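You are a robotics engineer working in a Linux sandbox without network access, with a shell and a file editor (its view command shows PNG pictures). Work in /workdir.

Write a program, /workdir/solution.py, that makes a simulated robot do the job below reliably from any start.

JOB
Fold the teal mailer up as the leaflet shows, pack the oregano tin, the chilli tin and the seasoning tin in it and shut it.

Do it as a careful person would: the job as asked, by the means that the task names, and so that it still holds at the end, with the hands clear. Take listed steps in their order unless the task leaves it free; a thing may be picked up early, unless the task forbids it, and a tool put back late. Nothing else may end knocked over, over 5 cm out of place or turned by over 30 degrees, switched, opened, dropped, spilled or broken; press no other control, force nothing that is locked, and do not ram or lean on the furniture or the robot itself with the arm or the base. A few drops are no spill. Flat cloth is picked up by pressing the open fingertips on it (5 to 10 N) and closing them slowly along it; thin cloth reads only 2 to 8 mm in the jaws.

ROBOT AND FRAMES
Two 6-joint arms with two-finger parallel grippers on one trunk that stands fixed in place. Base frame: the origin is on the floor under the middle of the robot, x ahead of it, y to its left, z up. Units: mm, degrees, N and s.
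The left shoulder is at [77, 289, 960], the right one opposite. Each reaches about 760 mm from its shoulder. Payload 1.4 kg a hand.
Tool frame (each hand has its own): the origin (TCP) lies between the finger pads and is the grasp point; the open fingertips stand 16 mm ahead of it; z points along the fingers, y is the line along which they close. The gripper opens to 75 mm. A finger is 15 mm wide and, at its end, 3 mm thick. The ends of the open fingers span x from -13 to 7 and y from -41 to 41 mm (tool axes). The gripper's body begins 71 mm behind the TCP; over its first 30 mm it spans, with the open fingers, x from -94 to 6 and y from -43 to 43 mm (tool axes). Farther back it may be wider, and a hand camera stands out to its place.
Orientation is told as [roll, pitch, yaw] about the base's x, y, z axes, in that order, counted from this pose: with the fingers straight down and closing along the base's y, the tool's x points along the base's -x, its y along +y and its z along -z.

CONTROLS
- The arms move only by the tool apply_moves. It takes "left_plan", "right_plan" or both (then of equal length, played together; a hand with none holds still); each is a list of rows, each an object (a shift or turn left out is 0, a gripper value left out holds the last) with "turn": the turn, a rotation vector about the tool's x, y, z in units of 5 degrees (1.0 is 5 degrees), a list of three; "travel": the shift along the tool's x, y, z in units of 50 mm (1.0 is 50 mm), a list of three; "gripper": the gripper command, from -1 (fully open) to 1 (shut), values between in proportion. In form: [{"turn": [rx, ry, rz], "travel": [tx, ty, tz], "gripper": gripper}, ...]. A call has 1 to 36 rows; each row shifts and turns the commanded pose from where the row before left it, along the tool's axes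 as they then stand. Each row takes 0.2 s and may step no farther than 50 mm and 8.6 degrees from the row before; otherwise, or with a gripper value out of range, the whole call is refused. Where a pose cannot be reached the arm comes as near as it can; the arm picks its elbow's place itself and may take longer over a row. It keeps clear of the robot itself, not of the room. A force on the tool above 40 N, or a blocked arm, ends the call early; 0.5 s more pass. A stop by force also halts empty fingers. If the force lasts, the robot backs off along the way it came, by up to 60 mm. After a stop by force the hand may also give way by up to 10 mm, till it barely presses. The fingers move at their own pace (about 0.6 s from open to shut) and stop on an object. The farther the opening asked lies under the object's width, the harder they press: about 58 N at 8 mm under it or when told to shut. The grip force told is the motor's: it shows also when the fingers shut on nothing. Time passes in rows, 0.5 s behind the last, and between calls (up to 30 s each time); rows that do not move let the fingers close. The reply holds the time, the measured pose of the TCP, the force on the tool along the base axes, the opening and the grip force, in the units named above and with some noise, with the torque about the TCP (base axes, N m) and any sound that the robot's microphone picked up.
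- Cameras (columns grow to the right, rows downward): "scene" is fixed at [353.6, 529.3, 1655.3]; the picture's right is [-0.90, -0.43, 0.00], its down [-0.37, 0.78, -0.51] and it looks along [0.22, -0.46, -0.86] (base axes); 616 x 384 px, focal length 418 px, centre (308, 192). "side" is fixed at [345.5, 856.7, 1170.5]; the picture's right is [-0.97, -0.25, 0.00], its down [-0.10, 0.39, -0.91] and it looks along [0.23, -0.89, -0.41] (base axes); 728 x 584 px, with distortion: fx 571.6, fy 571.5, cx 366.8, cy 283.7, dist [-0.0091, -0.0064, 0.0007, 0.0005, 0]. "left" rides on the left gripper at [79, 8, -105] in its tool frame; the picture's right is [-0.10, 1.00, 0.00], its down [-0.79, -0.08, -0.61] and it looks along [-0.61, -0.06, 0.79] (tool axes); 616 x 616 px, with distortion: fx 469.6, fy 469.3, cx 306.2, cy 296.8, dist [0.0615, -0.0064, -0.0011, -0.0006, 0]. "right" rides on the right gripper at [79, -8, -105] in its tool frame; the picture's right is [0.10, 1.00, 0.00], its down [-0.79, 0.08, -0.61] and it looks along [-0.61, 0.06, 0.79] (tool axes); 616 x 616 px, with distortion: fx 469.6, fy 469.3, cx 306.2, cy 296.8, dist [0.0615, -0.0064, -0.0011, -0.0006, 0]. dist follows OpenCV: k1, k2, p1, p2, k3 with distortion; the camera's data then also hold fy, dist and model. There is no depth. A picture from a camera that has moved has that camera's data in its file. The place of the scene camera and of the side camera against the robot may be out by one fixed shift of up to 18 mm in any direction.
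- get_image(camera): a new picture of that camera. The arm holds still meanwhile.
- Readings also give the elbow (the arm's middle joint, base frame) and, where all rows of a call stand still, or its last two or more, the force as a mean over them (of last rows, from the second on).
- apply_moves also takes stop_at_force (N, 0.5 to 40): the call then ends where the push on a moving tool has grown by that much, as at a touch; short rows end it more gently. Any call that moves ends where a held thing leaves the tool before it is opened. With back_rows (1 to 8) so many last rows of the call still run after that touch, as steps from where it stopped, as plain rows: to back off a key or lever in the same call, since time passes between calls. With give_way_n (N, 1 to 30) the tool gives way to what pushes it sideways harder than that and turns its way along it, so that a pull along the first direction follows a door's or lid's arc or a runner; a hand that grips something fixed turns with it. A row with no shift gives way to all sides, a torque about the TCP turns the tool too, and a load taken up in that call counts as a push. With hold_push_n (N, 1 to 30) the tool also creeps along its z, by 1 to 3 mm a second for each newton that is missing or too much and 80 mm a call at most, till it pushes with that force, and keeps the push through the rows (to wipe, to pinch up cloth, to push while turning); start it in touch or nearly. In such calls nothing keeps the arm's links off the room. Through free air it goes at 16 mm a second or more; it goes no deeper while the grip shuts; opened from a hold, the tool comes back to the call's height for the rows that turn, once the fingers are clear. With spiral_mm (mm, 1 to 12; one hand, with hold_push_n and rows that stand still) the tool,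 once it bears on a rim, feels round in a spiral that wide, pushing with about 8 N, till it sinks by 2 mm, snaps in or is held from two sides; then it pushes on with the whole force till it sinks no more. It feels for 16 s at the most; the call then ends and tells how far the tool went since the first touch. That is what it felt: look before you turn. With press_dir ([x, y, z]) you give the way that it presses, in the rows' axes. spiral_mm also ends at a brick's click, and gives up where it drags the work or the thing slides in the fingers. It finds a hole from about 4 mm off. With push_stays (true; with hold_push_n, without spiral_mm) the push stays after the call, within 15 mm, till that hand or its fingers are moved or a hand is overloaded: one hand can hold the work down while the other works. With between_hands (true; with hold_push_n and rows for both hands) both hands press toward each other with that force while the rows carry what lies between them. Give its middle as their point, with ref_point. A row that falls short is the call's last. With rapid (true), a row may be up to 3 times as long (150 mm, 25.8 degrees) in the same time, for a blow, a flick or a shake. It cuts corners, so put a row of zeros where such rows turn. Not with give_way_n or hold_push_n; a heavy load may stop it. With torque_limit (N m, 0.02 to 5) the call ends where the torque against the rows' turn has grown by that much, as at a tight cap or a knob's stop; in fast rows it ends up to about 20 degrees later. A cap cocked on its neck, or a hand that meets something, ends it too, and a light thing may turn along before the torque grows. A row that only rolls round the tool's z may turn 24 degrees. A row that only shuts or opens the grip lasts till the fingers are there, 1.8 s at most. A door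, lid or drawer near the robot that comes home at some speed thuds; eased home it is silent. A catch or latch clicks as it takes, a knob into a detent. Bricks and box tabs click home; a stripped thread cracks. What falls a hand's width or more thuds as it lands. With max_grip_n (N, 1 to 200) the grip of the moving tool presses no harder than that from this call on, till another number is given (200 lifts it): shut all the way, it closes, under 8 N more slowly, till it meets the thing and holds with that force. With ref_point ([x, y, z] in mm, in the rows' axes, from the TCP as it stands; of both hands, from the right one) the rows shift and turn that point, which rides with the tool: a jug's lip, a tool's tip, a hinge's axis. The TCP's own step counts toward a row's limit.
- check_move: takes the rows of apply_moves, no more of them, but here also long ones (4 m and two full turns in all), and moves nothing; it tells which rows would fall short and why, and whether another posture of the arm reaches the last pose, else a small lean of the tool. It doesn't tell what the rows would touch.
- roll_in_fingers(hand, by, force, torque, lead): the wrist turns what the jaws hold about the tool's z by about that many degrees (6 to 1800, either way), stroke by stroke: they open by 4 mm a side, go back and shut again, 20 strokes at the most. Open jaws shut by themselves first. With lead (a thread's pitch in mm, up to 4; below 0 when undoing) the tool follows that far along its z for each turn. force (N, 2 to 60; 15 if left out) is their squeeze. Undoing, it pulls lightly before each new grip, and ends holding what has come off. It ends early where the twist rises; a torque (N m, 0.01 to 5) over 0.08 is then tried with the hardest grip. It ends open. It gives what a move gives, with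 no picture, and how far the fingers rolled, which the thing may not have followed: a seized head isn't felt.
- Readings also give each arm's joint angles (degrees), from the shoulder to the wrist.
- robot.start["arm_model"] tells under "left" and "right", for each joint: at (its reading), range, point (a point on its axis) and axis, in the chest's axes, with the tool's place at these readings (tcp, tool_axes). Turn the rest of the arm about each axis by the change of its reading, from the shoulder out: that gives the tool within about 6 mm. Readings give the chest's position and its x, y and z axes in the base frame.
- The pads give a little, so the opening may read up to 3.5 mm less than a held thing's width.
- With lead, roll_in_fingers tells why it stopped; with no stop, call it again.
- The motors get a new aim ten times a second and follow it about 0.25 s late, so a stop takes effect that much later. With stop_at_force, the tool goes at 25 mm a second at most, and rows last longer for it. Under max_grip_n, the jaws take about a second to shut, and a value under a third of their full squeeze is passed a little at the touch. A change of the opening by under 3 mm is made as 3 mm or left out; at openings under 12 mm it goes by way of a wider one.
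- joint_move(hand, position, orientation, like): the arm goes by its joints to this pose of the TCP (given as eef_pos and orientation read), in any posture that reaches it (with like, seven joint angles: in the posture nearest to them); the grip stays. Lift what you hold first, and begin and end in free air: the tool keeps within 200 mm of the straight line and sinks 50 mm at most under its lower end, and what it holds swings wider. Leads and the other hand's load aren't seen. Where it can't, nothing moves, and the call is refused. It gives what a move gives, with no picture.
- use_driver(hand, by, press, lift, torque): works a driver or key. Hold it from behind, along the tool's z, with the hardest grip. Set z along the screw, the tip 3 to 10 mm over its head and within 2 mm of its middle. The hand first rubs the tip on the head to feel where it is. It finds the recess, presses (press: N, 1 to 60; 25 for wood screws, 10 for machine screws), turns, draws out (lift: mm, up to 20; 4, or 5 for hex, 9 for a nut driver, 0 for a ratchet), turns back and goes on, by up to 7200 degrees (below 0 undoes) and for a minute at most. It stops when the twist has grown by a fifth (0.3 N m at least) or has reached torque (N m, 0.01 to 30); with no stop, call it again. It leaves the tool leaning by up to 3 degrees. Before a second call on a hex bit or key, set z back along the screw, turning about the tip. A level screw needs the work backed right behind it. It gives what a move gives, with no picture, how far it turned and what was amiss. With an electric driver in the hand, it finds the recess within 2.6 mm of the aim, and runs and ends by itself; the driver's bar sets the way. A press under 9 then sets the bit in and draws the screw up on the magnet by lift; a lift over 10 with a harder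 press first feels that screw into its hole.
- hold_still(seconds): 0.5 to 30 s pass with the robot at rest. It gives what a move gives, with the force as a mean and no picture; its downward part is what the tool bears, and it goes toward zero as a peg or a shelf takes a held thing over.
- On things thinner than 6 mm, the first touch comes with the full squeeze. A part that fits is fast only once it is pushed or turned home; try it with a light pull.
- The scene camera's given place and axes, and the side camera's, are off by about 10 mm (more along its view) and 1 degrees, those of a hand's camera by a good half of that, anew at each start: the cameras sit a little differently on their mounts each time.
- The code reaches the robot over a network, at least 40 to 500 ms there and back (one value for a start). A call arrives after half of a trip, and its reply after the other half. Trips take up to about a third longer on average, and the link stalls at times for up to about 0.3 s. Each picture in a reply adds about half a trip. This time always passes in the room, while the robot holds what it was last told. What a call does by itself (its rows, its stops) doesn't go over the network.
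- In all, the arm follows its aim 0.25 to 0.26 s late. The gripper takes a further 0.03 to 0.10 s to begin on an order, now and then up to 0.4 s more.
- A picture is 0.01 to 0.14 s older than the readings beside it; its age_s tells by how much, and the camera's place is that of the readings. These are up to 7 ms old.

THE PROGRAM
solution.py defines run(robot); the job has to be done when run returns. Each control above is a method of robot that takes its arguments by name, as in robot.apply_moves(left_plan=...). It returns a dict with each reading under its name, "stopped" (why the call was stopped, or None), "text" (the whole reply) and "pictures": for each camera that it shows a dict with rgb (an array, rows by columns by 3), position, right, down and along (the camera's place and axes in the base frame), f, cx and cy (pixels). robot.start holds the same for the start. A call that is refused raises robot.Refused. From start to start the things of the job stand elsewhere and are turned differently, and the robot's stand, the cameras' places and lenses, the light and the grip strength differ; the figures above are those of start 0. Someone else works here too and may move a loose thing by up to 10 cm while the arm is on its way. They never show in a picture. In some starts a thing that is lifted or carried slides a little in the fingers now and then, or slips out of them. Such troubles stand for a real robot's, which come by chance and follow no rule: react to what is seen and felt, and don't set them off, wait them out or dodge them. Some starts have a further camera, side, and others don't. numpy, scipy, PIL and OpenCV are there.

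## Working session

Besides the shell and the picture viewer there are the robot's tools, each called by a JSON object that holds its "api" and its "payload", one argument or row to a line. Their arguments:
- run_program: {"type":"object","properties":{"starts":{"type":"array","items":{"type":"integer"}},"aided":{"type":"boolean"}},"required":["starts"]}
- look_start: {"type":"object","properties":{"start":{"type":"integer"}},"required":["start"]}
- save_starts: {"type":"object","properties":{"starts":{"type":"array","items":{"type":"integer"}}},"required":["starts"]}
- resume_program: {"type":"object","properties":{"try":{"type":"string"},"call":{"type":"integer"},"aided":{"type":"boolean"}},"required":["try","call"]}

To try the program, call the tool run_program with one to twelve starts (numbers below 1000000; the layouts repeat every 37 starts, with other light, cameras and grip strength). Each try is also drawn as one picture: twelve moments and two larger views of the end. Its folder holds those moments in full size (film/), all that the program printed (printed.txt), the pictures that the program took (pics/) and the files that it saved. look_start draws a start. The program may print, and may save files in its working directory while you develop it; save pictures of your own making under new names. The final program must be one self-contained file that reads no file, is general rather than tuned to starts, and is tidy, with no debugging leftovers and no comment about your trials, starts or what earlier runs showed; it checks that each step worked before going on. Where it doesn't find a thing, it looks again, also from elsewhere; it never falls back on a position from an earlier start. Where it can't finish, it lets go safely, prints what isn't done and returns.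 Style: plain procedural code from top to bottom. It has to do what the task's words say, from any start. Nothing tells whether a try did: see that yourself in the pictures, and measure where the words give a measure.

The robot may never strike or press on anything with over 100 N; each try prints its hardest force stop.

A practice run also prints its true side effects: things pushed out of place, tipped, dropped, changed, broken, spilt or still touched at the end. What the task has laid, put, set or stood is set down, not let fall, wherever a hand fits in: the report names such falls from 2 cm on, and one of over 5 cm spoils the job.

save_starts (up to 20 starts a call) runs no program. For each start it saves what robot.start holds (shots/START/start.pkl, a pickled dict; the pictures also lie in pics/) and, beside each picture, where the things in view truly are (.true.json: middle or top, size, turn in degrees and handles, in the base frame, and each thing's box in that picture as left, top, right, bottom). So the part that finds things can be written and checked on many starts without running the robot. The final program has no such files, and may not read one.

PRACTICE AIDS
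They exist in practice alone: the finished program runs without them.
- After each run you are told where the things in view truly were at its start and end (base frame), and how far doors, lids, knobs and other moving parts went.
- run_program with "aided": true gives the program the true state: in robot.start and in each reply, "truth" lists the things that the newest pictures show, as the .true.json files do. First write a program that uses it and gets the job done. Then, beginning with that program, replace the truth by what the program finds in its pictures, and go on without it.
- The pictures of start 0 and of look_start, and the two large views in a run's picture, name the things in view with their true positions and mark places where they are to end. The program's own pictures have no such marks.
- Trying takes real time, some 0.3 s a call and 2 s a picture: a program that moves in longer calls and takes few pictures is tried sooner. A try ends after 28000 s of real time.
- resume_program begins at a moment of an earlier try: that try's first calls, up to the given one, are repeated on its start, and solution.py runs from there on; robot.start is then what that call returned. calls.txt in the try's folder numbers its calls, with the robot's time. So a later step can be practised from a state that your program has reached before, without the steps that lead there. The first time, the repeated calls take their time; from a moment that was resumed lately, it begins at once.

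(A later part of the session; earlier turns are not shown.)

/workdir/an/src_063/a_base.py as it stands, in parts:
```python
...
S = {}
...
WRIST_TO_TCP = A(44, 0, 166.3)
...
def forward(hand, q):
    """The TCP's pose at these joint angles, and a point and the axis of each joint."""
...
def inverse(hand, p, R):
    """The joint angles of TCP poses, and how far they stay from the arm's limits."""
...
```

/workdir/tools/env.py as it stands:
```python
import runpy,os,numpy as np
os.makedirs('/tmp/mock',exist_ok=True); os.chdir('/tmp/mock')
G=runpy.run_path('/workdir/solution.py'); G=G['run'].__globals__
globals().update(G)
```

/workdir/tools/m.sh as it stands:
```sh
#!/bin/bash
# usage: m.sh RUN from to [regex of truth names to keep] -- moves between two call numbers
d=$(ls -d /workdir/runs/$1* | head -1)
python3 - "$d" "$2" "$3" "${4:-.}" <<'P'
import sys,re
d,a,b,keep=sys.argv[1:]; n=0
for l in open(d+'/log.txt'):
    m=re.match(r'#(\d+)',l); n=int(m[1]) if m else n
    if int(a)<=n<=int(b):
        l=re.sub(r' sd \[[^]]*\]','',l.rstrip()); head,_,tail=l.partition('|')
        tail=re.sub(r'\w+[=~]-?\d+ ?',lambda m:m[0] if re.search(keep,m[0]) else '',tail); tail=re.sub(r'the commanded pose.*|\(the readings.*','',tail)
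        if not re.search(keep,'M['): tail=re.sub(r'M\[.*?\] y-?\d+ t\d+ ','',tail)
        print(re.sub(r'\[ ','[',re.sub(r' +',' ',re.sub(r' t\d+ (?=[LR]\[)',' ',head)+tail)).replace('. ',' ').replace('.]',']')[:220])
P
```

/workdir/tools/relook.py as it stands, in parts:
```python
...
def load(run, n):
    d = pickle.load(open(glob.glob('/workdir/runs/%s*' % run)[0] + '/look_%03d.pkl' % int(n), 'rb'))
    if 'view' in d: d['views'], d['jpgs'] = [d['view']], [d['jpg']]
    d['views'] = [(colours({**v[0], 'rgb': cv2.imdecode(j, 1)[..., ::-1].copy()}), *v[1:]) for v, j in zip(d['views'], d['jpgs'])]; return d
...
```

```bash
cd /workdir; for s in 11 20; do n=$(grep 'OK tuck' runs/064_start$s/log.txt | sed 's/.*#\([0-9]*\).*/\1/'); echo "== $s"; tools/m.sh 064_start$s $((n+1)) $((n+62)) 'lid|tuck|M' | grep -v '^ aim' | cut -c1-150; done
```

```text
== 11
#594 R[95.8 -19.5 40 ] F[2 -1 0] w8.6 M[385 46 742] y-74 t0 tuck=54 
#595 R[92.7 -26.2 88.2] F[-0 0 -2] w33.6 M[386 45 741] y-74 t0 tuck=54 
#596 R[408 -191.4 182.1] F[-0 5 0] w33.6 M[386 45 741] y-74 t0 tuck=54 
#597 L[-74.5 -37.4 226.1] F[4 1 2] w0.0 M[386 45 741] y-74 t0 tuck=54 
#599 L[-27.7 -8.6 286.8] F[5 2 3] w0.0 M[386 45 741] y-74 t0 tuck=54 
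#600 look 272/344 m572 [-1.8 1.3 0.4] back=90(0.7) lid=-0(1.1) tuck=53(0.6) wing L=89(0.5) wing R=89(1.3) M[386 45 741] y-74 t0 tuck=54 
#601 L[17.4 62.6 231.8] F[3 2 2] w61.4 M[386 45 741] y-74 t0 tuck=54 
#602 L[17.2 61.4 204.7] F[-7 -7 -4] w61.4 M[386 45 741] y-74 t0 tuck=58 
#603 L[18.9 52.4 200.1] F[2 4 3] w64.4 M[386 45 741] y-74 t0 lid=2 tuck=61 
#604 L[18.8 39.8 190.2] F[7 8 5] w64.4 M[386 45 741] y-74 t0 lid=7 tuck=68 
#605 L[18.9 26.7 177.1] F[3 3 3] w67.6 M[386 45 741] y-74 t0 lid=12 tuck=74 
#606 L[18.8 22.5 166.3] F[2 1 4] w67.6 M[386 45 741] y-74 t0 lid=15 tuck=84 
#607 L[18.8 18.8 158.4] F[7 5 5] w67.6 M[386 45 741] y-74 t0 lid=17 tuck=92 
#608 L[17.9 17.2 152.2] F[0 1 4] w61.6 M[386 45 741] y-74 t0 lid=19 tuck=99 
#609 L[18 17.4 148.2] F[1 -0 4] w56.0 M[386 45 741] y-74 t0 lid=18 tuck=106 
#610 L[18.3 18.5 144.3] F[2 2 6] w51.0 M[387 45 741] y-73 t0 lid=19 tuck=113 
#611 L[18.4 18.2 143.8] F[-5 -5 4] w51.0 M[387 45 741] y-73 t0 lid=19 tuck=114 
#612 R[199.6 -103.5 263 ] F[-1 -4 -2] w0.0 M[388 45 741] y-73 t0 lid=19 tuck=114 
#613 look 159/207 m156 [-2.5 1.1 0.6] lid=21(0.4) tuck=113(1.4) M[388 45 741] y-73 t0 lid=19 tuck=114 
STATE m call 613
#614 L[22.9 10.8 139.6] F[3 4 5] w45.2 M[390 45 741] y-73 t0 lid=22 tuck=115 
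#615 look 162/206 m168 [2.4 1.7 0.1] lid=24(0.4) tuck=115(1.6) M[390 45 741] y-73 t0 lid=22 tuck=115 
#616 L[20.7 3.7 135.7] F[1 2 4] w45.2 M[390 45 741] y-73 t0 lid=26 tuck=115 
#617 L[20.2 -2.4 131.2] F[6 7 4] w45.2 M[390 45 741] y-73 t0 lid=31 tuck=115 
#618 L[20.3 -7.8 125.3] F[1 1 3] w45.2 M[390 45 741] y-73 t0 lid=36 tuck=115 
#619 look 136/164 m145 [0.1 0.1 0 ] lid=38(0.5) tuck=112(1.7) M[390 45 741] y-73 t0 lid=36 tuck=115 
#620 L[20.1 -15 116.9] F[1 1 3] w45.4 M[390 45 741] y-73 t0 lid=42 tuck=115 
#621 L[20.2 -20.5 108.2] F[3 1 3] w45.4 M[390 45 741] y-73 t0 lid=49 tuck=115 
#622 look 108/157 m129 [0.2 -0.1 0 ] lid=52(0.6) tuck=113(2.5) M[390 45 741] y-73 t0 lid=49 tuck=115 
#623 L[19.8 -24 101.3] F[2 1 2] w45.6 M[390 45 741] y-73 t0 lid=54 tuck=114 
#624 L[20.3 -27.1 94.8] F[0 1 2] w45.4 M[390 45 741] y-73 t0 lid=58 tuck=114 
#625 L[19.8 -30.5 88.7] F[1 1 2] w45.6 M[390 45 741] y-73 t0 lid=63 tuck=113 
#626 look 85/114 m114 [0.9 -1.1 1.3] lid=76(1.4) tuck=113(3.9) M[390 45 741] y-73 t0 lid=63 tuck=113 
tuck tip -44.2 37.3
STATE n call 626
#627 L[16.4 -43.4 78.3] F[2 3 2] w68.2 M[389 45 741] y-73 t0 lid=77 tuck=100 
#628 L[10.1 -52.2 58.2] F[-1 2 15] w68.2 M[382 47 741] y-73 t0 lid=91 tuck=88 
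#630 L[16.9 -48.4 157.4] F[-1 0 -2] w68.2 M[382 47 741] y-73 t0 lid=91 tuck=88 
 fly left size 45 lack 0 ends [70 5.5] ['park', 'shut_lid', 'stages']
#631 L[-435.2 62.8 182.9] F[1 -3 -1] w68.2 M[382 47 741] y-73 t0 lid=91 tuck=88 
#632 R[176.1 -86.2 242 ] F[2 4 3] w0.0 M[382 47 741] y-73 t0 lid=91 tuck=88 
#633 look 113/163 m132 [-3.2 -6.4 -0.8] lid=87(0.8) tuck=89(0.7) M[382 47 741] y-73 t0 lid=91 tuck=88 
#634 R[406.2 -200.3 183.7] F[-0 1 2] w0.0 M[382 47 741] y-73 t0 lid~91 tuck~88 
 fly left size 45 lack 0 ends [5.5 27.6] ['hover', 'shut_lid', 'stages']
#635 L[16.3 -53.9 93.7] F[-3 -0 1] w68.2 M[382 47 741] y-73 t0 lid=91 tuck=88 
#636 L[7.1 -57.6 58.2] F[-0 -0 15] w68.2 M[382 47 741] y-73 t0 lid=91 tuck=88 
#638 L[17.3 -52.1 156.9] F[-4 -3 -4] w68.2 M[383 47 741] y-73 t0 lid=91 tuck=88 
 fly left size 45 lack 0 ends [88.7 5.5] ['park', 'shut_lid', 'stages']
#639 L[-433.2 62 184.2] F[1 0 -0] w68.2 M[383 47 741] y-73 t0 lid~91 tuck~88 
#640 R[176.6 -83 233.1] F[-0 -4 -2] w0.0 M[383 47 741] y-73 t0 lid=91 tuck=88 
#641 look 121/177 m179 [-0.6 -0.2 0.1] lid=86(0.7) tuck=87(0.7) M[383 47 741] y-73 t0 lid=91 tuck=88 
#642 R[405.1 -200.5 180.3] F[3 3 2] w0.0 M[383 47 741] y-73 t0 lid~91 tuck~88 
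 fly left size 45 lack 0 ends [5.5 27.6] ['hover', 'shut_lid', 'stages']
#643 L[16.2 -53.8 94 ] F[-1 0 1] w68.2 M[383 47 741] y-73 t0 lid=91 tuck=88 
#644 L[6.3 -57.3 58.2] F[-3 -2 17] w68.2 M[383 47 741] y-73 t0 lid=91 tuck=88 
#646 L[16.8 -53.1 155.9] F[-5 -2 -3] w68.2 M[383 47 741] y-73 t0 lid=91 tuck=88 
 fly left size 45 lack 0 ends [88.4 5.5] ['park', 'shut_lid', 'stages']
#647 L[-432.8 62.9 184.4] F[-1 2 2] w68.2 M[383 47 741] y-73 t0 lid~91 tuck~88 
#648 R[177.4 -82.8 232.2] F[-0 -5 -2] w0.0 M[383 47 741] y-73 t0 lid=91 tuck=88 
#649 look 128/178 m182 [-0.1 0.1 0.1] lid=86(0.8) tuck=87(0.7) M[383 47 741] y-73 t0 lid=91 tuck=88 
#650 R[404.4 -200.2 182 ] F[4 2 3] w0.0 M[383 47 741] y-73 t0 lid~91 tuck~88 
 fly left size 45 lack 0 ends [5.5 27.6] ['hover', 'shut_lid', 'stages']
#651 L[15 -54.2 94.3] F[-3 0 1] w68.2 M[383 47 741] y-73 t0 lid=91 tuck=88 
#652 L[5.7 -59.4 58.2] F[0 0 17] w68.2 M[383 47 741] y-73 t0 lid=91 tuck=88 
#654 L[16.4 -52.9 156 ] F[-1 -1 -3] w68.2 M[383 47 741] y-73 t0 lid=92 tuck=88 
 fly left size 45 lack 0 ends [88.2 5.5] ['park', 'shut_lid', 'stages']
#655 L[-433 62.9 184.1] F[-1 4 2] w68.2 M[383 47 741] y-73 t0 lid~92 tuck~88 
== 20
#609 R[91.7 -21.8 37.5] F[-0 -3 1] w8.8 M[424 76 742] y-60 t0 lid=-5 tuck=56 
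#610 R[91.7 -29.9 84.3] F[0 7 -3] w33.8 M[424 76 741] y-60 t0 lid=-5 tuck=56 
#611 R[351.3 -341.4 183.4] F[-3 -1 -2] w33.8 M[424 76 741] y-60 t0 lid=-5 tuck=56 
#612 L[-66.2 -50.6 211.9] F[1 -0 -1] w0.0 M[424 76 741] y-60 t0 lid=-5 tuck=56 
#614 L[-27.1 -7.9 261.5] F[-8 -1 -5] w0.0 M[424 76 741] y-60 t0 lid=-5 tuck=56 
#615 look 203/222 m585 [-1.2 1.1 0.1] back=90(0.8) lid=-4(1.2) tuck=55(0.6) wing L=90(0.5) wing R=89(0.8) M[424 76 741] y-60 t0 lid=-5 tuck=56 
#616 L[19.5 68.2 232 ] F[6 3 4] w62.5 M[424 76 741] y-60 t0 lid=-5 tuck=56 
#617 L[19.3 66.6 202.2] F[4 3 3] w62.5 M[424 76 741] y-60 t0 lid=-3 tuck=61 
#618 L[20 56.5 199.2] F[-6 -3 -4] w62.5 M[424 76 741] y-60 t0 tuck=61 
#619 L[20 42 188.5] F[-7 -4 -2] w66.5 M[424 76 741] y-60 t0 lid=6 tuck=68 
#620 L[19.9 27.1 178.6] F[-8 -5 -3] w66.5 M[424 76 741] y-60 t0 lid=12 tuck=70 
#621 L[20.1 22.7 170.4] F[3 2 3] w66.5 M[424 76 741] y-60 t0 lid=14 tuck=78 
#622 L[20 18.4 158.5] F[5 3 6] w66.5 M[424 76 741] y-60 t0 lid=17 tuck=90 
#623 L[19 16.5 151.9] F[2 -0 4] w61.8 M[424 76 741] y-60 t0 lid=19 tuck=97 
#624 L[18.6 15.7 147.8] F[6 3 6] w55.8 M[424 76 741] y-60 t0 lid=20 tuck=104 
#625 L[18.3 15.5 144.6] F[-3 -3 4] w51.0 M[425 76 741] y-60 t0 lid=20 tuck=110 
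#626 L[18.1 15.6 144.6] F[-2 -2 4] w51.0 M[425 76 741] y-60 t0 lid=20 tuck=110 
#627 R[121.8 -74.5 203.1] F[1 6 2] w0.0 M[425 76 741] y-60 t0 lid=20 tuck=110 
#628 look 172/204 m251 [-4.1 -1.7 -0.3] lid=20(0.3) tuck=112(1.1) M[425 76 741] y-60 t0 lid=20 tuck=110 
STATE m call 628
#629 L[22.7 12 140.3] F[1 2 3] w45.0 M[425 77 741] y-59 t0 lid=19 tuck=116 
#630 look 177/202 m262 [-0.4 0.3 0.5] lid=20(0.3) tuck=118(1.2) M[425 77 741] y-59 t0 lid=19 tuck=116 
#631 L[23 4.5 135.4] F[3 2 3] w45.2 M[425 77 741] y-59 t0 lid=25 tuck=116 
#632 L[22.9 -3.5 129.1] F[3 2 4] w45.2 M[425 77 741] y-59 t0 lid=31 tuck=115 
#633 L[22 -10.2 123.9] F[7 2 4] w45.2 M[424 76 741] y-59 t0 lid=36 tuck=115 
#634 look 138/168 m226 [-0.3 -0.5 -0.3] lid=37(0.4) tuck=112(1.3) M[424 76 741] y-59 t0 lid=36 tuck=115 
#635 L[22.2 -11.9 121.7] F[1 1 2] w45.2 M[424 77 741] y-59 t0 lid=38 tuck=115 left hand out of reach, approached as far as the arm can: row 2 (row 2: 
#636 L[22.2 -11.9 121.7] F[2 1 2] w45.2 M[424 77 741] y-59 t0 lid=38 tuck=115 left hand out of reach, approached as far as the arm can: row 1 (row 1: 
#637 look 128/158 m213 [0.2 -0 -0.1] lid=39(0.4) tuck=111(1.3) M[424 77 741] y-59 t0 lid=38 tuck=115 
#638 L[20.8 -12.9 120.9] F[2 1 2] w43.5 M[423 77 741] y-59 t0 lid=39 tuck=116 left hand out of reach, approached as far as the arm can: row 1 (row 1: 
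#639 L[20.8 -12.9 120.9] F[3 0 2] w43.5 M[423 77 741] y-59 t0 lid=39 tuck=116 left hand out of reach, approached as far as the arm can: row 1 (row 1: 
#640 look 126/155 m218 [-0.9 -0.8 0.2] lid=40(0.4) tuck=112(1.2) M[423 77 741] y-59 t0 lid=39 tuck=116 
#641 L[21.7 -12.2 120.9] F[2 0 2] w43.5 M[423 77 741] y-59 t0 lid=39 tuck=116 left hand out of reach, approached as far as the arm can: row 1 (row 1: 
#642 L[21.7 -12.2 120.9] F[1 1 3] w43.5 M[423 77 741] y-59 t0 lid=39 tuck=116 left hand out of reach, approached as far as the arm can: row 1 (row 1: 
#643 L[21.7 -12.2 120.9] F[3 2 2] w43.5 M[423 77 741] y-59 t0 lid=39 tuck=116 left hand out of reach, approached as far as the arm can: row 1 (row 1: 
#644 look 130/159 m222 [0.1 -0.2 -0 ] lid=40(0.4) tuck=112(1.2) M[423 77 741] y-59 t0 lid=39 tuck=116 
#645 L[21.6 -12 120.9] F[2 1 2] w43.5 M[423 77 741] y-59 t0 lid=39 tuck=116 left hand out of reach, approached as far as the arm can: row 1 (row 1: th
#646 L[21.6 -12 120.9] F[3 1 2] w43.5 M[423 77 741] y-59 t0 lid=39 tuck=116 left hand out of reach, approached as far as the arm can: row 1 (row 1: th
#647 L[21.6 -12 120.9] F[2 1 3] w43.5 M[423 77 741] y-59 t0 lid=39 tuck=116 left hand out of reach, approached as far as the arm can: row 1 (row 1: th
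#648 look 123/153 m221 [-0 0.1 -0 ] lid=40(0.4) tuck=112(1.2) M[423 77 741] y-59 t0 lid=39 tuck=116 
tuck tip -42.1 102.9
STATE n call 648
#649 L[19.6 -13 120.4] F[-0 0 1] w74.8 M[422 77 741] y-59 t0 lid=30 tuck=68 left hand out of reach, approached as far as the arm can: row 1 (row 1: th
#650 L[19.6 -13 120.4] F[-1 -0 2] w74.8 M[422 77 741] y-59 t0 lid=30 tuck=68 left hand out of reach, approached as far as the arm can: row 1 (row 1: t
 fly left size 45 lack 0 ends [11.8 5.5] ['park', 'shut_lid', 'stages']
#651 L[-409.4 102.7 190.2] F[1 1 0] w74.5 M[408 79 741] y-56 t0 lid=21 tuck=68 
#652 R[122.7 -74.6 199.3] F[0 5 1] w0.0 M[408 79 741] y-56 t0 lid=21 tuck=68 
#653 look 193/220 m265 [-10 -11.6 3.4] lid=23(0.3) tuck=68(0.8) M[408 79 741] y-56 t0 lid=21 tuck=68 
#654 R[345.8 -348.6 184.1] F[-0 1 0] w0.0 M[408 79 741] y-56 t0 lid=21 tuck=68 
#655 L[13 10.1 181.7] F[-6 -3 -3] w74.5 M[408 79 741] y-56 t0 lid=21 tuck=68 
#656 L[10.6 10.9 157.8] F[0 0 3] w74.8 M[408 79 741] y-56 t0 lid=21 tuck=77 
#657 L[11.2 8 153.9] F[-2 -2 0] w74.8 M[408 79 741] y-56 t0 lid=23 tuck=79 
#658 L[11.9 4.7 149 ] F[-2 -2 0] w74.5 M[408 79 741] y-56 t0 lid=25 tuck=80 
#659 L[13.4 2.2 144.9] F[-3 -1 0] w74.5 M[408 79 741] y-56 t0 lid=26 tuck=81 
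#660 L[13.9 2.8 141.4] F[-2 -1 2] w74.8 M[408 79 741] y-56 t0 lid=27 tuck=84 
#661 L[15.3 5.9 136.6] F[-1 -1 1] w74.8 M[409 79 741] y-56 t0 lid=27 tuck=90 
#662 L[16.5 5.2 129.5] F[-2 -1 -1] w66.8 M[412 80 741] y-56 t0 lid=30 tuck=101 
#663 L[16.9 5.2 130.8] F[8 6 2] w59.0 M[414 82 741] y-56 t0 lid=30 tuck=103 
#664 L[17.2 8 130.9] F[3 1 1] w52.8 M[415 82 741] y-56 t0 lid=30 tuck=109 
#665 L[17.5 5.5 132.4] F[1 -0 1] w52.8 M[415 82 741] y-56 t0 lid=30 tuck=105 
#666 R[152.9 -95.5 220.4] F[2 3 1] w0.0 M[415 82 741] y-56 t0 lid=30 tuck=105 
#667 look 162/209 m242 [-0.2 7.5 0.5] lid=31(0.3) tuck=103(1.6) M[415 82 741] y-56 t0 lid=30 tuck=105 
STATE m call 667
#668 L[17.1 0.6 128.4] F[9 2 5] w43.0 M[415 82 741] y-56 t0 lid=33 tuck=116 
#669 L[17.5 4.8 126.4] F[1 1 2] w39.0 M[420 85 741] y-56 t0 lid=34 tuck=122 
#670 look 155/195 m240 [0.5 5.3 0.1] lid=35(0.3) tuck=118(1.8) M[420 85 741] y-56 t0 lid=34 tuck=122 
```

```bash
cd /workdir && tools/m.sh 064_start20 671 730 'lid|tuck|M' | grep -v '^ aim' | cut -c1-135 | awk 'NR%1==0' | tail -42; grep -m1 'out of reach' runs/064_start20/log.txt | sed 's/.*left hand out/left hand out/'; cat src/g_tins.py
```

```text
#687 R[405.1 -324.7 183 ] F[0 1 0] w0.0 M[421 106 741] y-65 t0 lid=26 tuck=67 
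#688 L[17.6 7.9 186 ] F[-9 -7 -4] w75.0 M[421 106 741] y-65 t0 lid=26 tuck=67 
#689 L[17.4 9.8 158.6] F[5 5 2] w75.0 M[421 106 741] y-65 t0 lid=27 tuck=69 
#690 L[18.2 6.7 154.3] F[-4 -2 0] w75.0 M[421 106 741] y-65 t0 lid=28 tuck=70 
#691 L[18.3 4.5 150.1] F[3 3 2] w75.0 M[421 106 741] y-65 t0 lid=30 tuck=73 
#692 L[18.2 2.8 142.4] F[-7 -8 -2] w75.0 M[421 106 741] y-65 t0 lid=32 tuck=77 
#693 L[18.4 2.6 136.6] F[-7 -7 -0] w75.0 M[421 106 741] y-65 t0 lid=33 tuck=82 
#694 L[19 1.9 131.5] F[-0 -0 1] w75.0 M[421 106 741] y-65 t0 lid=35 tuck=88 
#695 L[19.7 4.7 130.9] F[-2 -1 -1] w67.0 M[427 108 741] y-65 t0 lid=36 tuck=90 
#696 L[20.7 3 130.4] F[-7 -5 -1] w58.0 M[430 109 741] y-65 t0 lid=38 tuck=92 
#697 L[20.5 4.2 131.2] F[2 1 1] w53.5 M[432 110 741] y-65 t0 lid=38 tuck=94 
#698 L[21.1 3.1 130 ] F[2 2 1] w53.5 M[432 110 741] y-65 t0 lid=39 tuck=94 
#699 R[140.7 -80.1 218.1] F[0 -10 -5] w0.0 M[432 110 741] y-65 t0 lid=39 tuck=94 
#700 look 162/194 m254 [-1.3 14.7 -0.6] lid=38(0.3) tuck=96(1.6) M[432 110 741] y-65 t0 lid=39 tuck=94 
STATE m call 700
#701 L[20.2 -2.8 128.1] F[2 0 1] w44.0 M[441 116 741] y-64 t0 lid=42 tuck=97 
#702 L[18.8 0.5 128.4] F[-0 -0 1] w40.0 M[444 118 741] y-64 t0 lid=43 tuck=99 
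#703 look 149/174 m226 [-1.8 14.7 0.4] lid=43(0.4) tuck=100(1.6) M[444 118 741] y-64 t0 lid=43 tuck=99 
#704 L[19.1 1.5 129.9] F[-5 -4 -2] w37.5 M[461 128 741] y-64 t0 lid=44 tuck=96 
#705 L[19.2 5.2 127.1] F[2 1 2] w34.5 M[467 131 741] y-63 t0 lid=47 tuck=96 
#706 look 152/174 m221 [-1.1 26.7 0.7] lid=46(0.4) tuck=96(1.6) M[467 131 741] y-63 t0 lid=47 tuck=96 
#707 L[19.8 1.5 127.6] F[5 3 2] w29.5 M[491 142 741] y-63 t0 lid=48 tuck=95 
#708 L[19.3 3.9 122.3] F[-1 -0 2] w28.8 M[498 146 741] y-63 t0 lid=52 tuck=93 
#709 look 142/156 m188 [0.3 34.1 0.5] lid=52(0.4) tuck=98(2.5) M[498 146 741] y-63 t0 lid=52 tuck=92 
#710 L[19 2.9 124.5] F[0 -1 2] w26.0 M[527 162 741] y-61 t0 lid=52 tuck=89 
#711 L[19 8 122.3] F[1 1 1] w22.0 M[534 166 741] y-61 t0 lid=54 tuck=90 
#712 look 149/165 m171 [-0.6 41 2.2] lid=54(0.2) tuck=94(2.4) M[534 166 741] y-61 t0 lid=54 tuck=90 
tuck tip -64.9 83.8
STATE n call 712
#713 L[15.4 1.8 119.5] F[-2 -4 -0] w75.0 M[552 177 741] y-60 t0 lid=47 tuck=93 
#714 L[20.5 3.8 220.6] F[-2 -2 -4] w75.0 M[552 177 741] y-60 t0 lid=34 tuck=74 
#715 L[-379.6 -39.5 183.8] F[1 -6 -3] w75.0 M[552 177 741] y-60 t0 lid=34 tuck=74 
#716 R[126 -90.1 195.7] F[1 -1 1] w0.0 M[552 177 741] y-60 t0 lid=34 tuck=74 
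#717 look 111/187 m359 [-0.4 19 0.3] lid=35(0.4) tuck=60(2.1) M[552 177 741] y-60 t0 lid=34 tuck=74 
#718 R[380.7 -500.8 182.6] F[-4 -0 -2] w0.0 M[552 177 741] y-60 t0 lid=34 tuck=74 
 fly left size 0 lack 0 ends [5.5 -42 ] ['hover', 'tuck_in', 'shut_lid']
#719 L[-24.4 -12.5 174.6] F[-1 -3 -0] w75.0 M[552 177 741] y-60 t0 lid=34 tuck=74 left hand out of reach, approached as far as the arm 
 fly left size 0 lack 0 ends [1 -42] ['hover', 'tuck_in', 'shut_lid']
#720 L[-21.8 -12.8 173.2] F[5 6 2] w75.0 M[552 177 741] y-60 t0 lid=34 tuck=74 left hand out of reach, approached as far as the arm can
 fly left size 0 lack 0 ends [1.3 -42 ] ['hover', 'tuck_in', 'shut_lid']
#721 L[-18.7 -13.1 172.3] F[1 2 1] w75.0 M[552 177 741] y-60 t0 lid=34 tuck=74 left hand out of reach, approached as far as the arm can
FAILED shut GiveUp('the left hand does not get to the mailer')
left hand out of reach, approached as far as the arm can: row 2 (row 2: the arm would meet the other arm; short by 5.0 mm and 2.0 degrees)


# ---------------------------------------------------------------- the tins

BERTHS = dict(zip(TINS, (A(-45, 13), A(0, -15), A(45, 13))))
PAD = A(-2, 0, 7)
SLANT = 17


def spot_tin(view, name, near, reach):
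    """Notes where a view shows a tin; tells whether it does."""
    spot, score = match_tin(view, name, A(*near), reach)
    LOG('#%d tin' % DBG['n'], name, spot, '%.2f' % score, 'true', DBG['T'].get(name, {}).get('centre'))
    if score > .24:
        S['tins'][name] = spot
    return score > .24


def search_tin(name):
    """Looks for a tin where it was last seen, in the box and then all over the right half of the table."""
    for sight in (A(.1, 0, -1), A(.6, .2, -1)):
        for spot in [S['tins'].get(name, A(430, -220)), A(600, -180), A(450, -40), S['place'][:2], A(360, -280), A(560, -330)]:
            survey('right', A(*spot, TABLE), sight, 380., None)
            if spot_tin(snap('right'), name, spot, 240):
                return
    raise GiveUp('the %s is not to be found' % name)


def tin_grasp(name):
    """The best way to take a tin by its sides: the point for the pads, the tool's axes and its slant."""
    spot = S['tins'][name]
    point = A(*spot, TABLE + 13 + 4 * (room_at(spot) < 5))
    around, slant = (a.reshape(-1, 1) for a in np.meshgrid(np.arange(0, 360, 6), (-5, 5, SLANT, 24, 30, 35, 39, 42)))
    camera = X * cos(around) + Y * sin(around)
    R = tool_axes(-Z * cos(slant) - camera * sin(slant), camera)
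    p = point - R @ PAD
    score = np.minimum(np.minimum(inverse('right', p, R)[1], margin('right', p + 45 * (Z - R[..., 2]), R)), 12)
    score = np.minimum(score, clearance('right', p + 30 * Z, R, 62) + 5)
    for other in set(S['tins']) - {name}:
        for side in (-33, 33):
            score = np.minimum(score, np.linalg.norm(spot + side * R[:, :2, 1] - S['tins'][other], axis=1) - 20)
    best = np.argmax(score - .12 * abs(slant[:, 0] - SLANT) + .5 * camera @ unit(shoulder('right') - point))
    LOG('grasp', name, point, around[best], slant[best], '%.1f' % score[best])
    return point, R[best], slant[best, 0]


def settle(hand, p, R):
    """Goes to a pose, and makes up for what the joints' friction leaves over; gives the pose that was aimed at."""
    aim = p
    for _ in range(3):
        move({hand: [(aim, R, None, 2)]}, step=15.)
        miss = p - true_pose(hand, *reading(hand))[0]
        if np.linalg.norm(miss) < 2:
            break
        aim = aim + np.clip(.8 * miss, -6, 6)
    return aim


def take_tin(name):
    """Takes a tin once two looks on the way agree on its place; gives the hand's slant, or None if it holds nothing."""
    point, R, slant = tin_grasp(name)
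    for back in (45, 20):
        (fly if back > 20 else lambda hand, *pose: move({hand: [pose]}))('right', point - R @ PAD + back * (Z - R[:, 2]), R, opening(64))
        if not spot_tin(snap('right'), name, point[:2], 150):
            search_tin(name)
            return None
        if np.linalg.norm(S['tins'][name] - point[:2]) > 12:
            return None
        point[:2] = S['tins'][name]
    aim = settle('right', point - R @ PAD + 20 * Z, R)
    move({'right': [(aim - 20 * Z, R, None, 3)]})
    move({'right': [(aim - 20 * Z, R, SHUT, 7)]}, max_grip_n=30)
    move({'right': [(aim + 25 * Z, R, None if holds_tin() else opening(64), 4)]})
    return slant if holds_tin() else None


def holds_tin():
    return 38 < S['reply']['right_width'] < 51


def packing_step(name, height):
    return step_to((*BERTHS[name], height), tool_axes(lean(-X, SLANT), X), at=PAD)


def put_tin(name, slant):
    """Sets the held tin down on the floor of the box."""
    tilt, w = abs(slant - SLANT), packing_step(name, 105)
    hover('right', w['point'], w['axes'], None, PAD)
    if holds_tin():
        p, R = in_room((*BERTHS[name], 7 + 23.5 * sin(tilt) + 9 * cos(tilt)), w['axes'], PAD)
        aim = settle('right', p + 24 * Z, R) - 24 * Z
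        move({'right': [(*bearing('right', aim, R, -2 * Z), None, 5)]})
        move({'right': [(aim, R, opening(57), 5)]})
        sweep({'right': [w]})
    S['tins'][name] = placed(S['place'], BERTHS[name][None])[0]
    if not spot_tin(snap('right'), name, S['tins'][name], 150):
        search_tin(name)


def packed(name, slack):
    """Whether a tin lies near enough to its berth."""
    return np.linalg.norm(S['tins'][name] - placed(S['place'], BERTHS[name][None])[0]) < slack


def pack():
    """Packs the three tins, one after the other."""
    park('left')
    make_way('right', [[packing_step(name, height) for name in TINS for height in (16, 105)]])
    drop_wall()
    look_lid('right', {})
    for name in TINS:
        if name not in S['tins']:
            search_tin(name)
        for attempt in range(8):
            slant = take_tin(name)
            if slant is not None:
                put_tin(name, slant)
                if packed(name, 9 + attempt):
                    break
        else:
            raise GiveUp('the %s cannot be packed' % name)
    move({'right': [(*true_pose('right', *S['aim']['right']), None)]}, max_grip_n=200)
```

```bash
cd /workdir && for s in 10 13; do n=$(grep 'OK sideL' runs/064_start$s/log.txt | sed 's/.*#\([0-9]*\).*/\1/'); echo "== $s"; tools/m.sh 064_start$s $((n)) $((n+100)) 'M' | grep -v '^ aim' | cut -c1-150 | head -75; done
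```

```text
== 10
#406 L[-93.5 -11.9 88.4] F[2 3 -3] w0.0 R[94.8 -17.4 38.8] F[0 -1 13] w8.6 M[419 135 741] y-81 t0 
OK sideL #406 283s wait 2253 cpu 149
STATE sideL call 406
===== pack
#407 L[-354.8 -54.7 184.5] F[1 -1 1] w0.0 M[419 135 741] y-81 t0 
make_way right 0 [320 105 -39] 10.9 pack
#408 L[-354.8 -54.7 184.6] F[2 -0 -1] w0.0 M[419 135 741] y-81 t0 
#409 R[94.7 -15.1 43 ] F[1 0 -0] w8.6 M[418 135 742] y-81 t1 
#410 R[97.7 -43.3 43.3] F[1 -3 -0] w8.6 M[326 104 742] y-39 t1 
#411 R[93.7 -15.7 41.8] F[0 -1 4] w8.6 M[327 104 742] y-39 t0 
 fly left size 45 lack 0 ends [5.5 32 ] ['survey', 'inspect', 'look_side']
#412 L[-114 35 191.3] F[0 5 2] w0.0 M[326 104 742] y-39 t0 
#414 L[-100.8 44.1 233.6] F[-2 0 -3] w0.0 M[326 104 742] y-39 t0 
#415 look 183/218 m164 [0.7 0.3 0.1] back=89(0.4) lid=-13(0.5) M[326 104 742] y-39 t0 
#416 R[93.5 -16.3 42.8] F[-1 -2 0] w8.6 M[326 104 742] y-39 t0 
#417 R[92.3 -28 86.1] F[-1 -0 -4] w33.7 M[325 103 741] y-39 t0 
#418 R[62.7 -46.9 220.4] F[-0 -7 -4] w0.0 M[325 103 741] y-39 t0 
#420 R[49.8 -31.1 322.7] F[-1 6 4] w0.0 M[325 103 741] y-39 t0 
#421 look 248/258 m172 [-1.3 -0.4 0.6] back=89(0.6) lid=-12(0.8) M[325 103 741] y-39 t0 
grasp oregano tin [490 -56 757] [210] [17] 12.0
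#422 R[227.7 -37.7 93.2] F[1 6 1] w63.5 M[325 103 741] y-39 t0 
#423 tin oregano tin [494 -59] 0.71 true [500.0, -63.0, 753.0]
#424 R[234.7 -29.7 46.1] F[0 2 3] w63.5 M[325 103 741] y-39 t0 
#425 tin oregano tin [494 -59] 0.72 true [500.0, -63.0, 753.0]
#426 R[235.1 -27.2 23.7] F[-1 -4 1] w63.5 M[325 103 741] y-39 t0 
#427 R[238.5 -20.4 28.3] F[-2 -3 -0] w63.5 M[325 103 741] y-39 t0 
#428 R[239.3 -19.7 10 ] F[-1 -4 1] w63.5 M[325 103 741] y-39 t0 
#429 R[238.3 -20.4 7.6] F[-1 -1 0] w45.4 M[325 103 741] y-39 t0 
#430 R[238.3 -22.6 44.2] F[3 7 -3] w45.4 M[325 103 741] y-39 t0 
 fly left size 45 lack 0 ends [32.5 5.5] ['park', 'fly', 'hover']
#431 L[-245.4 285.6 183.8] F[1 1 3] w0.0 M[325 103 741] y-39 t0 
 fly right size 45 lack 0 ends [29.8 28.5] ['hover', 'put_tin', 'pack']
#432 R[-45.8 6.2 94.6] F[1 -8 -1] w45.4 M[325 103 741] y-39 t0 
#433 R[-51.1 34.1 56.3] F[-1 5 4] w45.4 M[326 104 743] y-39 t2 
#434 R[-52.8 31.4 56.1] F[-1 7 5] w45.4 M[325 103 742] y-39 t0 
#435 R[-53 30.7 54.9] F[-1 8 5] w45.4 M[325 103 741] y-39 t0 
#436 R[-58 67.2 51.4] F[0 -1 -2] w45.4 M[334 131 743] y-52 t1 stopped in row 5 (right hand): the arm was blocked (forearm on something outside); 
#437 R[-49.4 9.2 16.9] F[-0 2 6] w57.1 M[325 124 742] y-48 t0 
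#438 R[-43.8 -1.5 93.8] F[-0 3 -0] w57.4 M[316 112 741] y-44 t0 
#439 tin oregano tin [296 175.3] 0.84 true [300.0, 175.0, 752.0]
grasp oregano tin [296 175.3 753 ] [252] [39] 5.0
#440 R[-54.3 3.1 75.4] F[-1 3 -0] w64.4 M[318 117 741] y-47 t0 
#441 R[-53.1 18 85.1] F[1 -6 0] w64.4 M[318 117 741] y-47 t0 
#442 tin oregano tin [300 182.3] 0.85 true [305.0, 180.0, 752.0]
#443 R[-58.7 40.4 45.2] F[2 -9 1] w64.4 M[318 117 747] y-47 t5 
#444 tin oregano tin [301 185.3] 0.69 true [306.0, 181.0, 754.0]
#445 R[-63 57.8 32.9] F[2 -9 1] w64.3 M[319 119 754] y-47 t12 
#446 R[-63.8 58.9 28.1] F[1 -1 1] w64.3 M[317 122 754] y-47 t12 
#447 R[-65.5 58.7 26.9] F[-0 1 2] w64.3 M[316 124 753] y-48 t11 
#448 R[-66.4 61.8 13.4] F[1 -3 3] w64.3 M[317 130 752] y-47 t10 
#449 R[-68.1 61.5 10.8] F[0 -3 2] w46.1 M[320 131 748] y-47 t6 
#450 R[-66 49.7 36.6] F[-1 2 -3] w46.1 M[322 138 741] y-50 t0 
#451 R[-44.5 14.4 101.7] F[-2 13 2] w46.1 M[322 138 741] y-50 t0 
#452 R[-45.6 35 62.7] F[-1 -1 2] w46.1 M[322 138 743] y-50 t2 
#453 R[-49.9 34.8 61 ] F[-2 11 2] w46.1 M[322 138 742] y-50 t0 
#454 R[-50.8 31.5 58.7] F[-1 3 3] w46.1 M[322 138 742] y-50 t0 
#455 R[-55.4 65 55.1] F[1 1 0] w46.1 M[325 143 741] y-52 t0 stopped in row 5 (right hand): the arm was blocked (forearm on something outside); 
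#456 R[-55.8 59.9 55.7] F[0 -0 0] w57.1 M[326 146 741] y-53 t0 stopped in row 5 (right hand): the arm was blocked (forearm on something outside); 
#457 R[-45.7 4.1 94.5] F[2 -8 -2] w57.1 M[326 146 741] y-53 t0 
#458 tin oregano tin [321 182.3] 0.77 true [327.0, 183.0, 752.0]
grasp oregano tin [321 182.3 753 ] [228] [42] 4.4
 fly right size 45 lack 0 ends [23.7 19 ] ['take_tin', 'pack', 'stages']
#459 R[-47.2 24.6 80.1] F[2 -3 0] w64.1 M[326 146 741] y-53 t0 
#460 tin oregano tin [321 185.3] 0.73 true [327.0, 183.0, 752.0]
#461 R[-49.3 42.5 35.8] F[1 -4 0] w64.1 M[326 146 741] y-53 t0 
#462 tin oregano tin [321 184.3] 0.19 true [327.0, 183.0, 752.0]
#463 R[-22.4 22.5 189.4] F[-0 -1 -1] w64.1 M[326 146 741] y-53 t0 
#464 tin oregano tin [322 185.3] 0.91 true [327.0, 183.0, 752.0]
grasp oregano tin [322 185.3 753 ] [234] [42] 4.3
#465 R[-46.2 29.8 76.2] F[-1 9 -2] w64.1 M[332 149 741] y-49 t0 
#466 tin oregano tin [325 189.3] 0.70 true [331.0, 186.0, 752.0]
#467 R[-49.8 48.5 35.1] F[3 -8 2] w64.1 M[332 149 741] y-49 t0 
#468 tin oregano tin [326 188.3] 0.22 true [331.0, 186.0, 752.0]
#469 R[-46.5 17 200.4] F[1 7 1] w64.1 M[332 149 741] y-49 t0 
#470 tin oregano tin [327 188.3] 0.87 true [331.0, 186.0, 752.0]
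== 13
#433 L[-94.2 -13.5 87.8] F[-0 -1 -1] w0.0 R[96.4 -15.3 41.2] F[2 -3 16] w8.7 M[391 133 742] y-81 t0 
OK sideL #433 248s wait 1866 cpu 150
STATE sideL call 433
===== pack
#434 L[-355.3 -37.4 184.2] F[3 -2 -2] w0.0 M[391 133 742] y-81 t0 
make_way right 0 [380 45 -81] 14.0 pack
#435 L[-355.3 -37.4 184.2] F[0 -0 -1] w0.0 M[391 133 741] y-81 t0 
#436 R[94.9 -13.4 44.6] F[1 -2 1] w8.7 M[390 135 742] y-81 t0 
#437 R[178.8 -41.8 44.8] F[-3 4 -1] w8.7 M[372 49 743] y-80 t1 
#438 R[90.7 -12 43.3] F[1 -1 5] w8.7 M[373 49 742] y-80 t0 
#439 L[-143.2 -9.3 198.6] F[-1 -2 -2] w0.0 M[373 49 742] y-80 t0 
#441 L[-121.7 9 218 ] F[0 -3 -1] w0.0 M[373 49 742] y-80 t0 
#442 look 116/181 m158 [-0.3 0.6 0 ] back=88(0.8) lid=-14(1.1) M[373 49 742] y-80 t0 
#443 R[94.2 -13 43.5] F[2 -2 3] w8.7 M[374 50 742] y-80 t0 
#444 R[96.7 -22.9 86.3] F[-1 2 -2] w33.7 M[374 50 741] y-80 t0 
#445 R[70.9 -35.9 221.7] F[5 -8 -4] w0.0 M[374 50 741] y-80 t0 
#447 R[25.5 9.6 258 ] F[7 -6 -4] w0.0 M[374 50 741] y-80 t0 
#448 look 224/272 m162 [1 1.3 0.3] back=88(0.5) lid=-14(0.7) M[374 50 741] y-80 t0 
grasp oregano tin [429 -209 757] [192] [17] 12.0
#449 R[264.3 -13.6 94.5] F[-1 3 1] w63.9 M[374 50 741] y-80 t0 
#450 tin oregano tin [429 -210] 0.82 true [421.0, -212.0, 753.0]
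#451 R[265.1 -6.5 45.2] F[0 1 3] w63.9 M[374 50 741] y-80 t0 
#452 tin oregano tin [429 -210] 0.84 true [421.0, -212.0, 753.0]
#453 R[265.1 -3.6 25.6] F[-0 -2 1] w63.9 M[374 50 741] y-80 t0 
#454 R[264.6 0.3 26.6] F[-0 -4 0] w63.9 M[374 50 741] y-80 t0 
#455 R[264.9 2.8 8.3] F[1 -0 1] w63.9 M[374 50 741] y-80 t0 
#456 R[263.9 1.3 6.2] F[1 0 0] w46.1 M[374 50 741] y-80 t0 
#457 R[264.6 -0.8 46.1] F[0 -1 -3] w46.1 M[374 50 741] y-80 t0 
#458 L[-435.8 -2.5 183.7] F[-0 1 1] w0.0 M[374 50 741] y-80 t0 
 fly right size 45 lack 0 ends [28.3 29.7] ['hover', 'put_tin', 'pack']
#459 R[-44.7 10.6 94.5] F[-5 6 0] w46.1 M[374 50 741] y-80 t0 
#460 R[-44.6 7.8 30.7] F[-1 2 2] w46.1 M[374 50 741] y-80 t0 
#461 R[-46.3 11 27.7] F[3 -4 -0] w46.1 M[374 50 741] y-80 t0 
#462 R[-46.3 12.2 30.9] F[3 -3 0] w46.1 M[374 50 741] y-80 t0 
#463 R[-43.8 10.2 5.9] F[4 -4 2] w46.1 M[374 50 741] y-80 t0 
#464 R[-45 11.6 6.1] F[1 -3 -1] w57.0 M[378 51 741] y-81 t0 
#465 R[-45 8.6 86.5] F[4 -5 -2] w57.0 M[378 51 741] y-81 t0 
#466 tin oregano tin [386.7 98.2] 0.87 true [379.0, 95.0, 752.0]
grasp chilli tin [506 -200 757] [192] [17] 12.0
 fly right size 45 lack 0 ends [24.8 69.8] ['take_tin', 'pack', 'stages']
#467 R[267.8 62.7 92.3] F[-0 -10 -0] w63.9 M[378 51 741] y-81 t0 
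#468 tin chilli tin [507 -201] 0.83 true [498.0, -203.0, 753.0]
#469 R[268.3 70.3 46 ] F[-1 -1 2] w63.9 M[378 51 741] y-81 t0 
#470 tin chilli tin [507 -202] 0.85 true [498.0, -203.0, 753.0]
#471 R[269.9 73.4 25 ] F[0 -1 2] w63.9 M[378 51 741] y-81 t0 
#472 R[270.6 80.5 26.3] F[-0 -4 1] w63.9 M[378 51 741] y-81 t0 
#473 R[270.9 82.5 8.6] F[-1 0 2] w63.9 M[378 51 741] y-81 t0 
#474 R[271.1 81 5.9] F[-0 2 1] w45.7 M[378 51 741] y-81 t0 
#475 R[271.2 78.3 44.2] F[-0 -0 -3] w45.7 M[378 51 741] y-81 t0 
 fly right size 45 lack 0 ends [28.8 38.7] ['hover', 'put_tin', 'pack']
#476 R[-0.4 -17.2 92.5] F[4 -4 -0] w45.7 M[378 51 741] y-81 t0 
#477 R[0.5 -17.3 31.2] F[-0 -0 3] w45.7 M[378 51 741] y-81 t0 
#478 R[0.2 -18.6 28.8] F[1 -1 1] w45.7 M[378 51 741] y-81 t0 
#479 R[-0.9 -15.6 29.3] F[2 -2 -0] w45.7 M[378 51 741] y-81 t0 
#480 R[-0.1 -15.4 5.4] F[-2 3 0] w45.7 M[373 49 741] y-82 t0 
#481 R[-1.5 -14.6 5.7] F[-1 1 -1] w56.8 M[368 47 741] y-83 t0 
#482 R[0.2 -19.2 87.4] F[-0 1 -3] w56.8 M[368 47 741] y-83 t0 
#483 tin chilli tin [362 47] 0.84 true [354.0, 44.0, 752.0]
grasp seasoning tin [582 -191 757] [192] [17] 12.0
 fly right size 45 lack 0 ends [36.2 36.9] ['take_tin', 'pack', 'stages']
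#484 R[271.7 140.7 91.1] F[-1 -9 -1] w63.8 M[368 47 741] y-83 t0 
#485 tin seasoning tin [585 -192] 0.78 true [576.0, -194.0, 753.0]
#486 R[273 150 43.3] F[-1 -0 2] w63.8 M[368 47 741] y-83 t0 
#487 tin seasoning tin [585 -192] 0.78 true [576.0, -194.0, 753.0]
#488 R[273.4 153.1 22.7] F[1 -1 1] w63.8 M[368 47 741] y-83 t0 
#489 R[274.1 158.9 27.6] F[-0 -8 1] w63.8 M[368 47 741] y-83 t0 
#490 R[274.7 159.4 9.4] F[-0 -0 1] w63.8 M[368 47 741] y-83 t0 
#491 R[274.2 158.7 7.1] F[-0 3 0] w46.1 M[368 47 741] y-83 t0 
#492 R[274.8 156.1 43.7] F[-1 6 -2] w46.1 M[368 47 741] y-83 t0 
 fly right size 45 lack 0 ends [24.7 29.9] ['hover', 'put_tin', 'pack']
#493 R[42.9 22.3 103.1] F[5 -5 1] w46.1 M[265 162 744] y-96 t3 
#494 R[45.5 7.9 22.5] F[1 1 -0] w46.1 M[252 165 741] y-92 t0 
#495 R[44.6 9.7 27.8] F[-0 -0 -2] w46.1 M[252 165 741] y-92 t0 
#496 R[43.5 12.3 31.9] F[-2 4 -4] w46.1 M[252 165 741] y-92 t0 
#497 R[44.9 10.4 8 ] F[1 0 0] w46.1 M[252 165 741] y-92 t0 
```

```bash
cd /workdir && grep '^#436\|^#433' runs/064_start10/log.txt | sed 's/|.*M/M/' | cut -c1-600; sed -n '431,437p' runs/064_start10/calls.txt | cut -c1-300; ls runs/064_start10/pics | tail -32 | tr '\n' ' '; python3 - <<'P'
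exec(open('/workdir/tools/env.py').read())
S.update(pickle.load(open('/workdir/runs/064_start10/state_sideL.pkl','rb')))
f=open('/workdir/runs/064_start10/trace.pkl','rb')
while True:
    try: k,s=pickle.load(f)
    except EOFError: break
    if k in (432,433,434,440,441,443):
        p,R=s['aim']['right']; print(k,p,inverse('right',p,R), p-R@WRIST_TO_TCP, forward('right',inverse('right',p,R)[0])[2][2:4])
P
```

```text
#433 t1195 R[-51.1  34.1  56.3] F[-1.  5.  4.] w45.4 M[326 104 743] y-39 t2 back=90 beL=90 beR~90 feL=90 feR~90 front=90 inL=93 inR=93 lid=-14 outL=90 outR~90 topL=87 topR=86 
#436 t1200 R[-58.   67.2  51.4] F[ 0. -1. -2.] w45.4 M[334 131 743] y-52 t1 back=90 beL=90 beR~90 feL=90 feR~90 front=90 inL=93 inR=93 lid=-2 outL=90 outR~90 topL=87 topR=86 stopped in row 5 (right hand): the arm was blocked (forearm on something outside); the commanded pose is now the measured one
431 1187.0 s apply_moves
432 1192.9 s apply_moves
433 1194.9 s apply_moves
434 1196.3 s apply_moves
435 1197.7 s apply_moves
436 1200.2 s apply_moves
437 1202.2 s apply_moves
515_right.json 515_right.png 517_right.json 517_right.png 519_right.json 519_right.png 521_right.json 521_right.png 523_right.json 523_right.png 525_right.json 525_right.png 527_right.json 527_right.png 529_right.json 529_right.png 544_right.json 544_right.png 547_right.json 547_right.png 549_right.json 549_right.png 562_right.json 562_right.png 565_right.json 565_right.png 567_right.json 567_right.png 569_right.json 569_right.png 570_scene.json 570_scene.png 432 [299.6 137.4 856.1] (array([ 60.7,  57.8,  45.7,  73.9,  73.8, -79.7]), np.float64(9.979803247322337)) [ 303.8  135.2 1028.1] [[ 178.9  -87.7 1100.8]
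 [ 302.2  132.3 1102. ]]
433 [299.2 138.3 791.3] (array([ 60.8,  60.4,  55.6,  61.4,  73.8, -79.6]), np.float64(16.96865845537036)) [303.4 136.1 963.3] [[ 181.6  -82.1 1090.4]
 [ 301.8  133.2 1037.2]]
434 [293.2 132.5 785.2] (array([ 61.1,  58.4,  60.8,  58.1,  73.8, -79.3]), np.float64(21.467998848187563)) [297.4 130.2 957.2] [[ 178.3  -85.6 1098.4]
 [ 295.8  127.2 1031.1]]
440 [281.3 132.4 832.7] (array([61.3, 33.9, 99.2, 12.8, 83.3, -7.6]), np.float64(68.49278773141339)) [265.9  75.8 994.4] [[ 140.3 -153.5 1179.2]
 [ 245.9   39.4 1055.7]]
441 [290.6 143.3 841.1] (array([ 61.1,  33.3, 100.2,   7.9,  83.9,  -6.9]), np.float64(69.93820221740367)) [267.9  76.5 998. ] [[ 139.7 -155.7 1180.7]
 [ 245.6   36.1 1055.8]]
443 [299.  165.8 797.1] (array([61.5, 42.7, 95.3,  3.3, 84.2, -6.5]), np.float64(62.64069619566905)) [276.2  98.9 954. ] [[ 154.9 -124.9 1153.9]
 [ 254.2   58.3 1011.8]]
```

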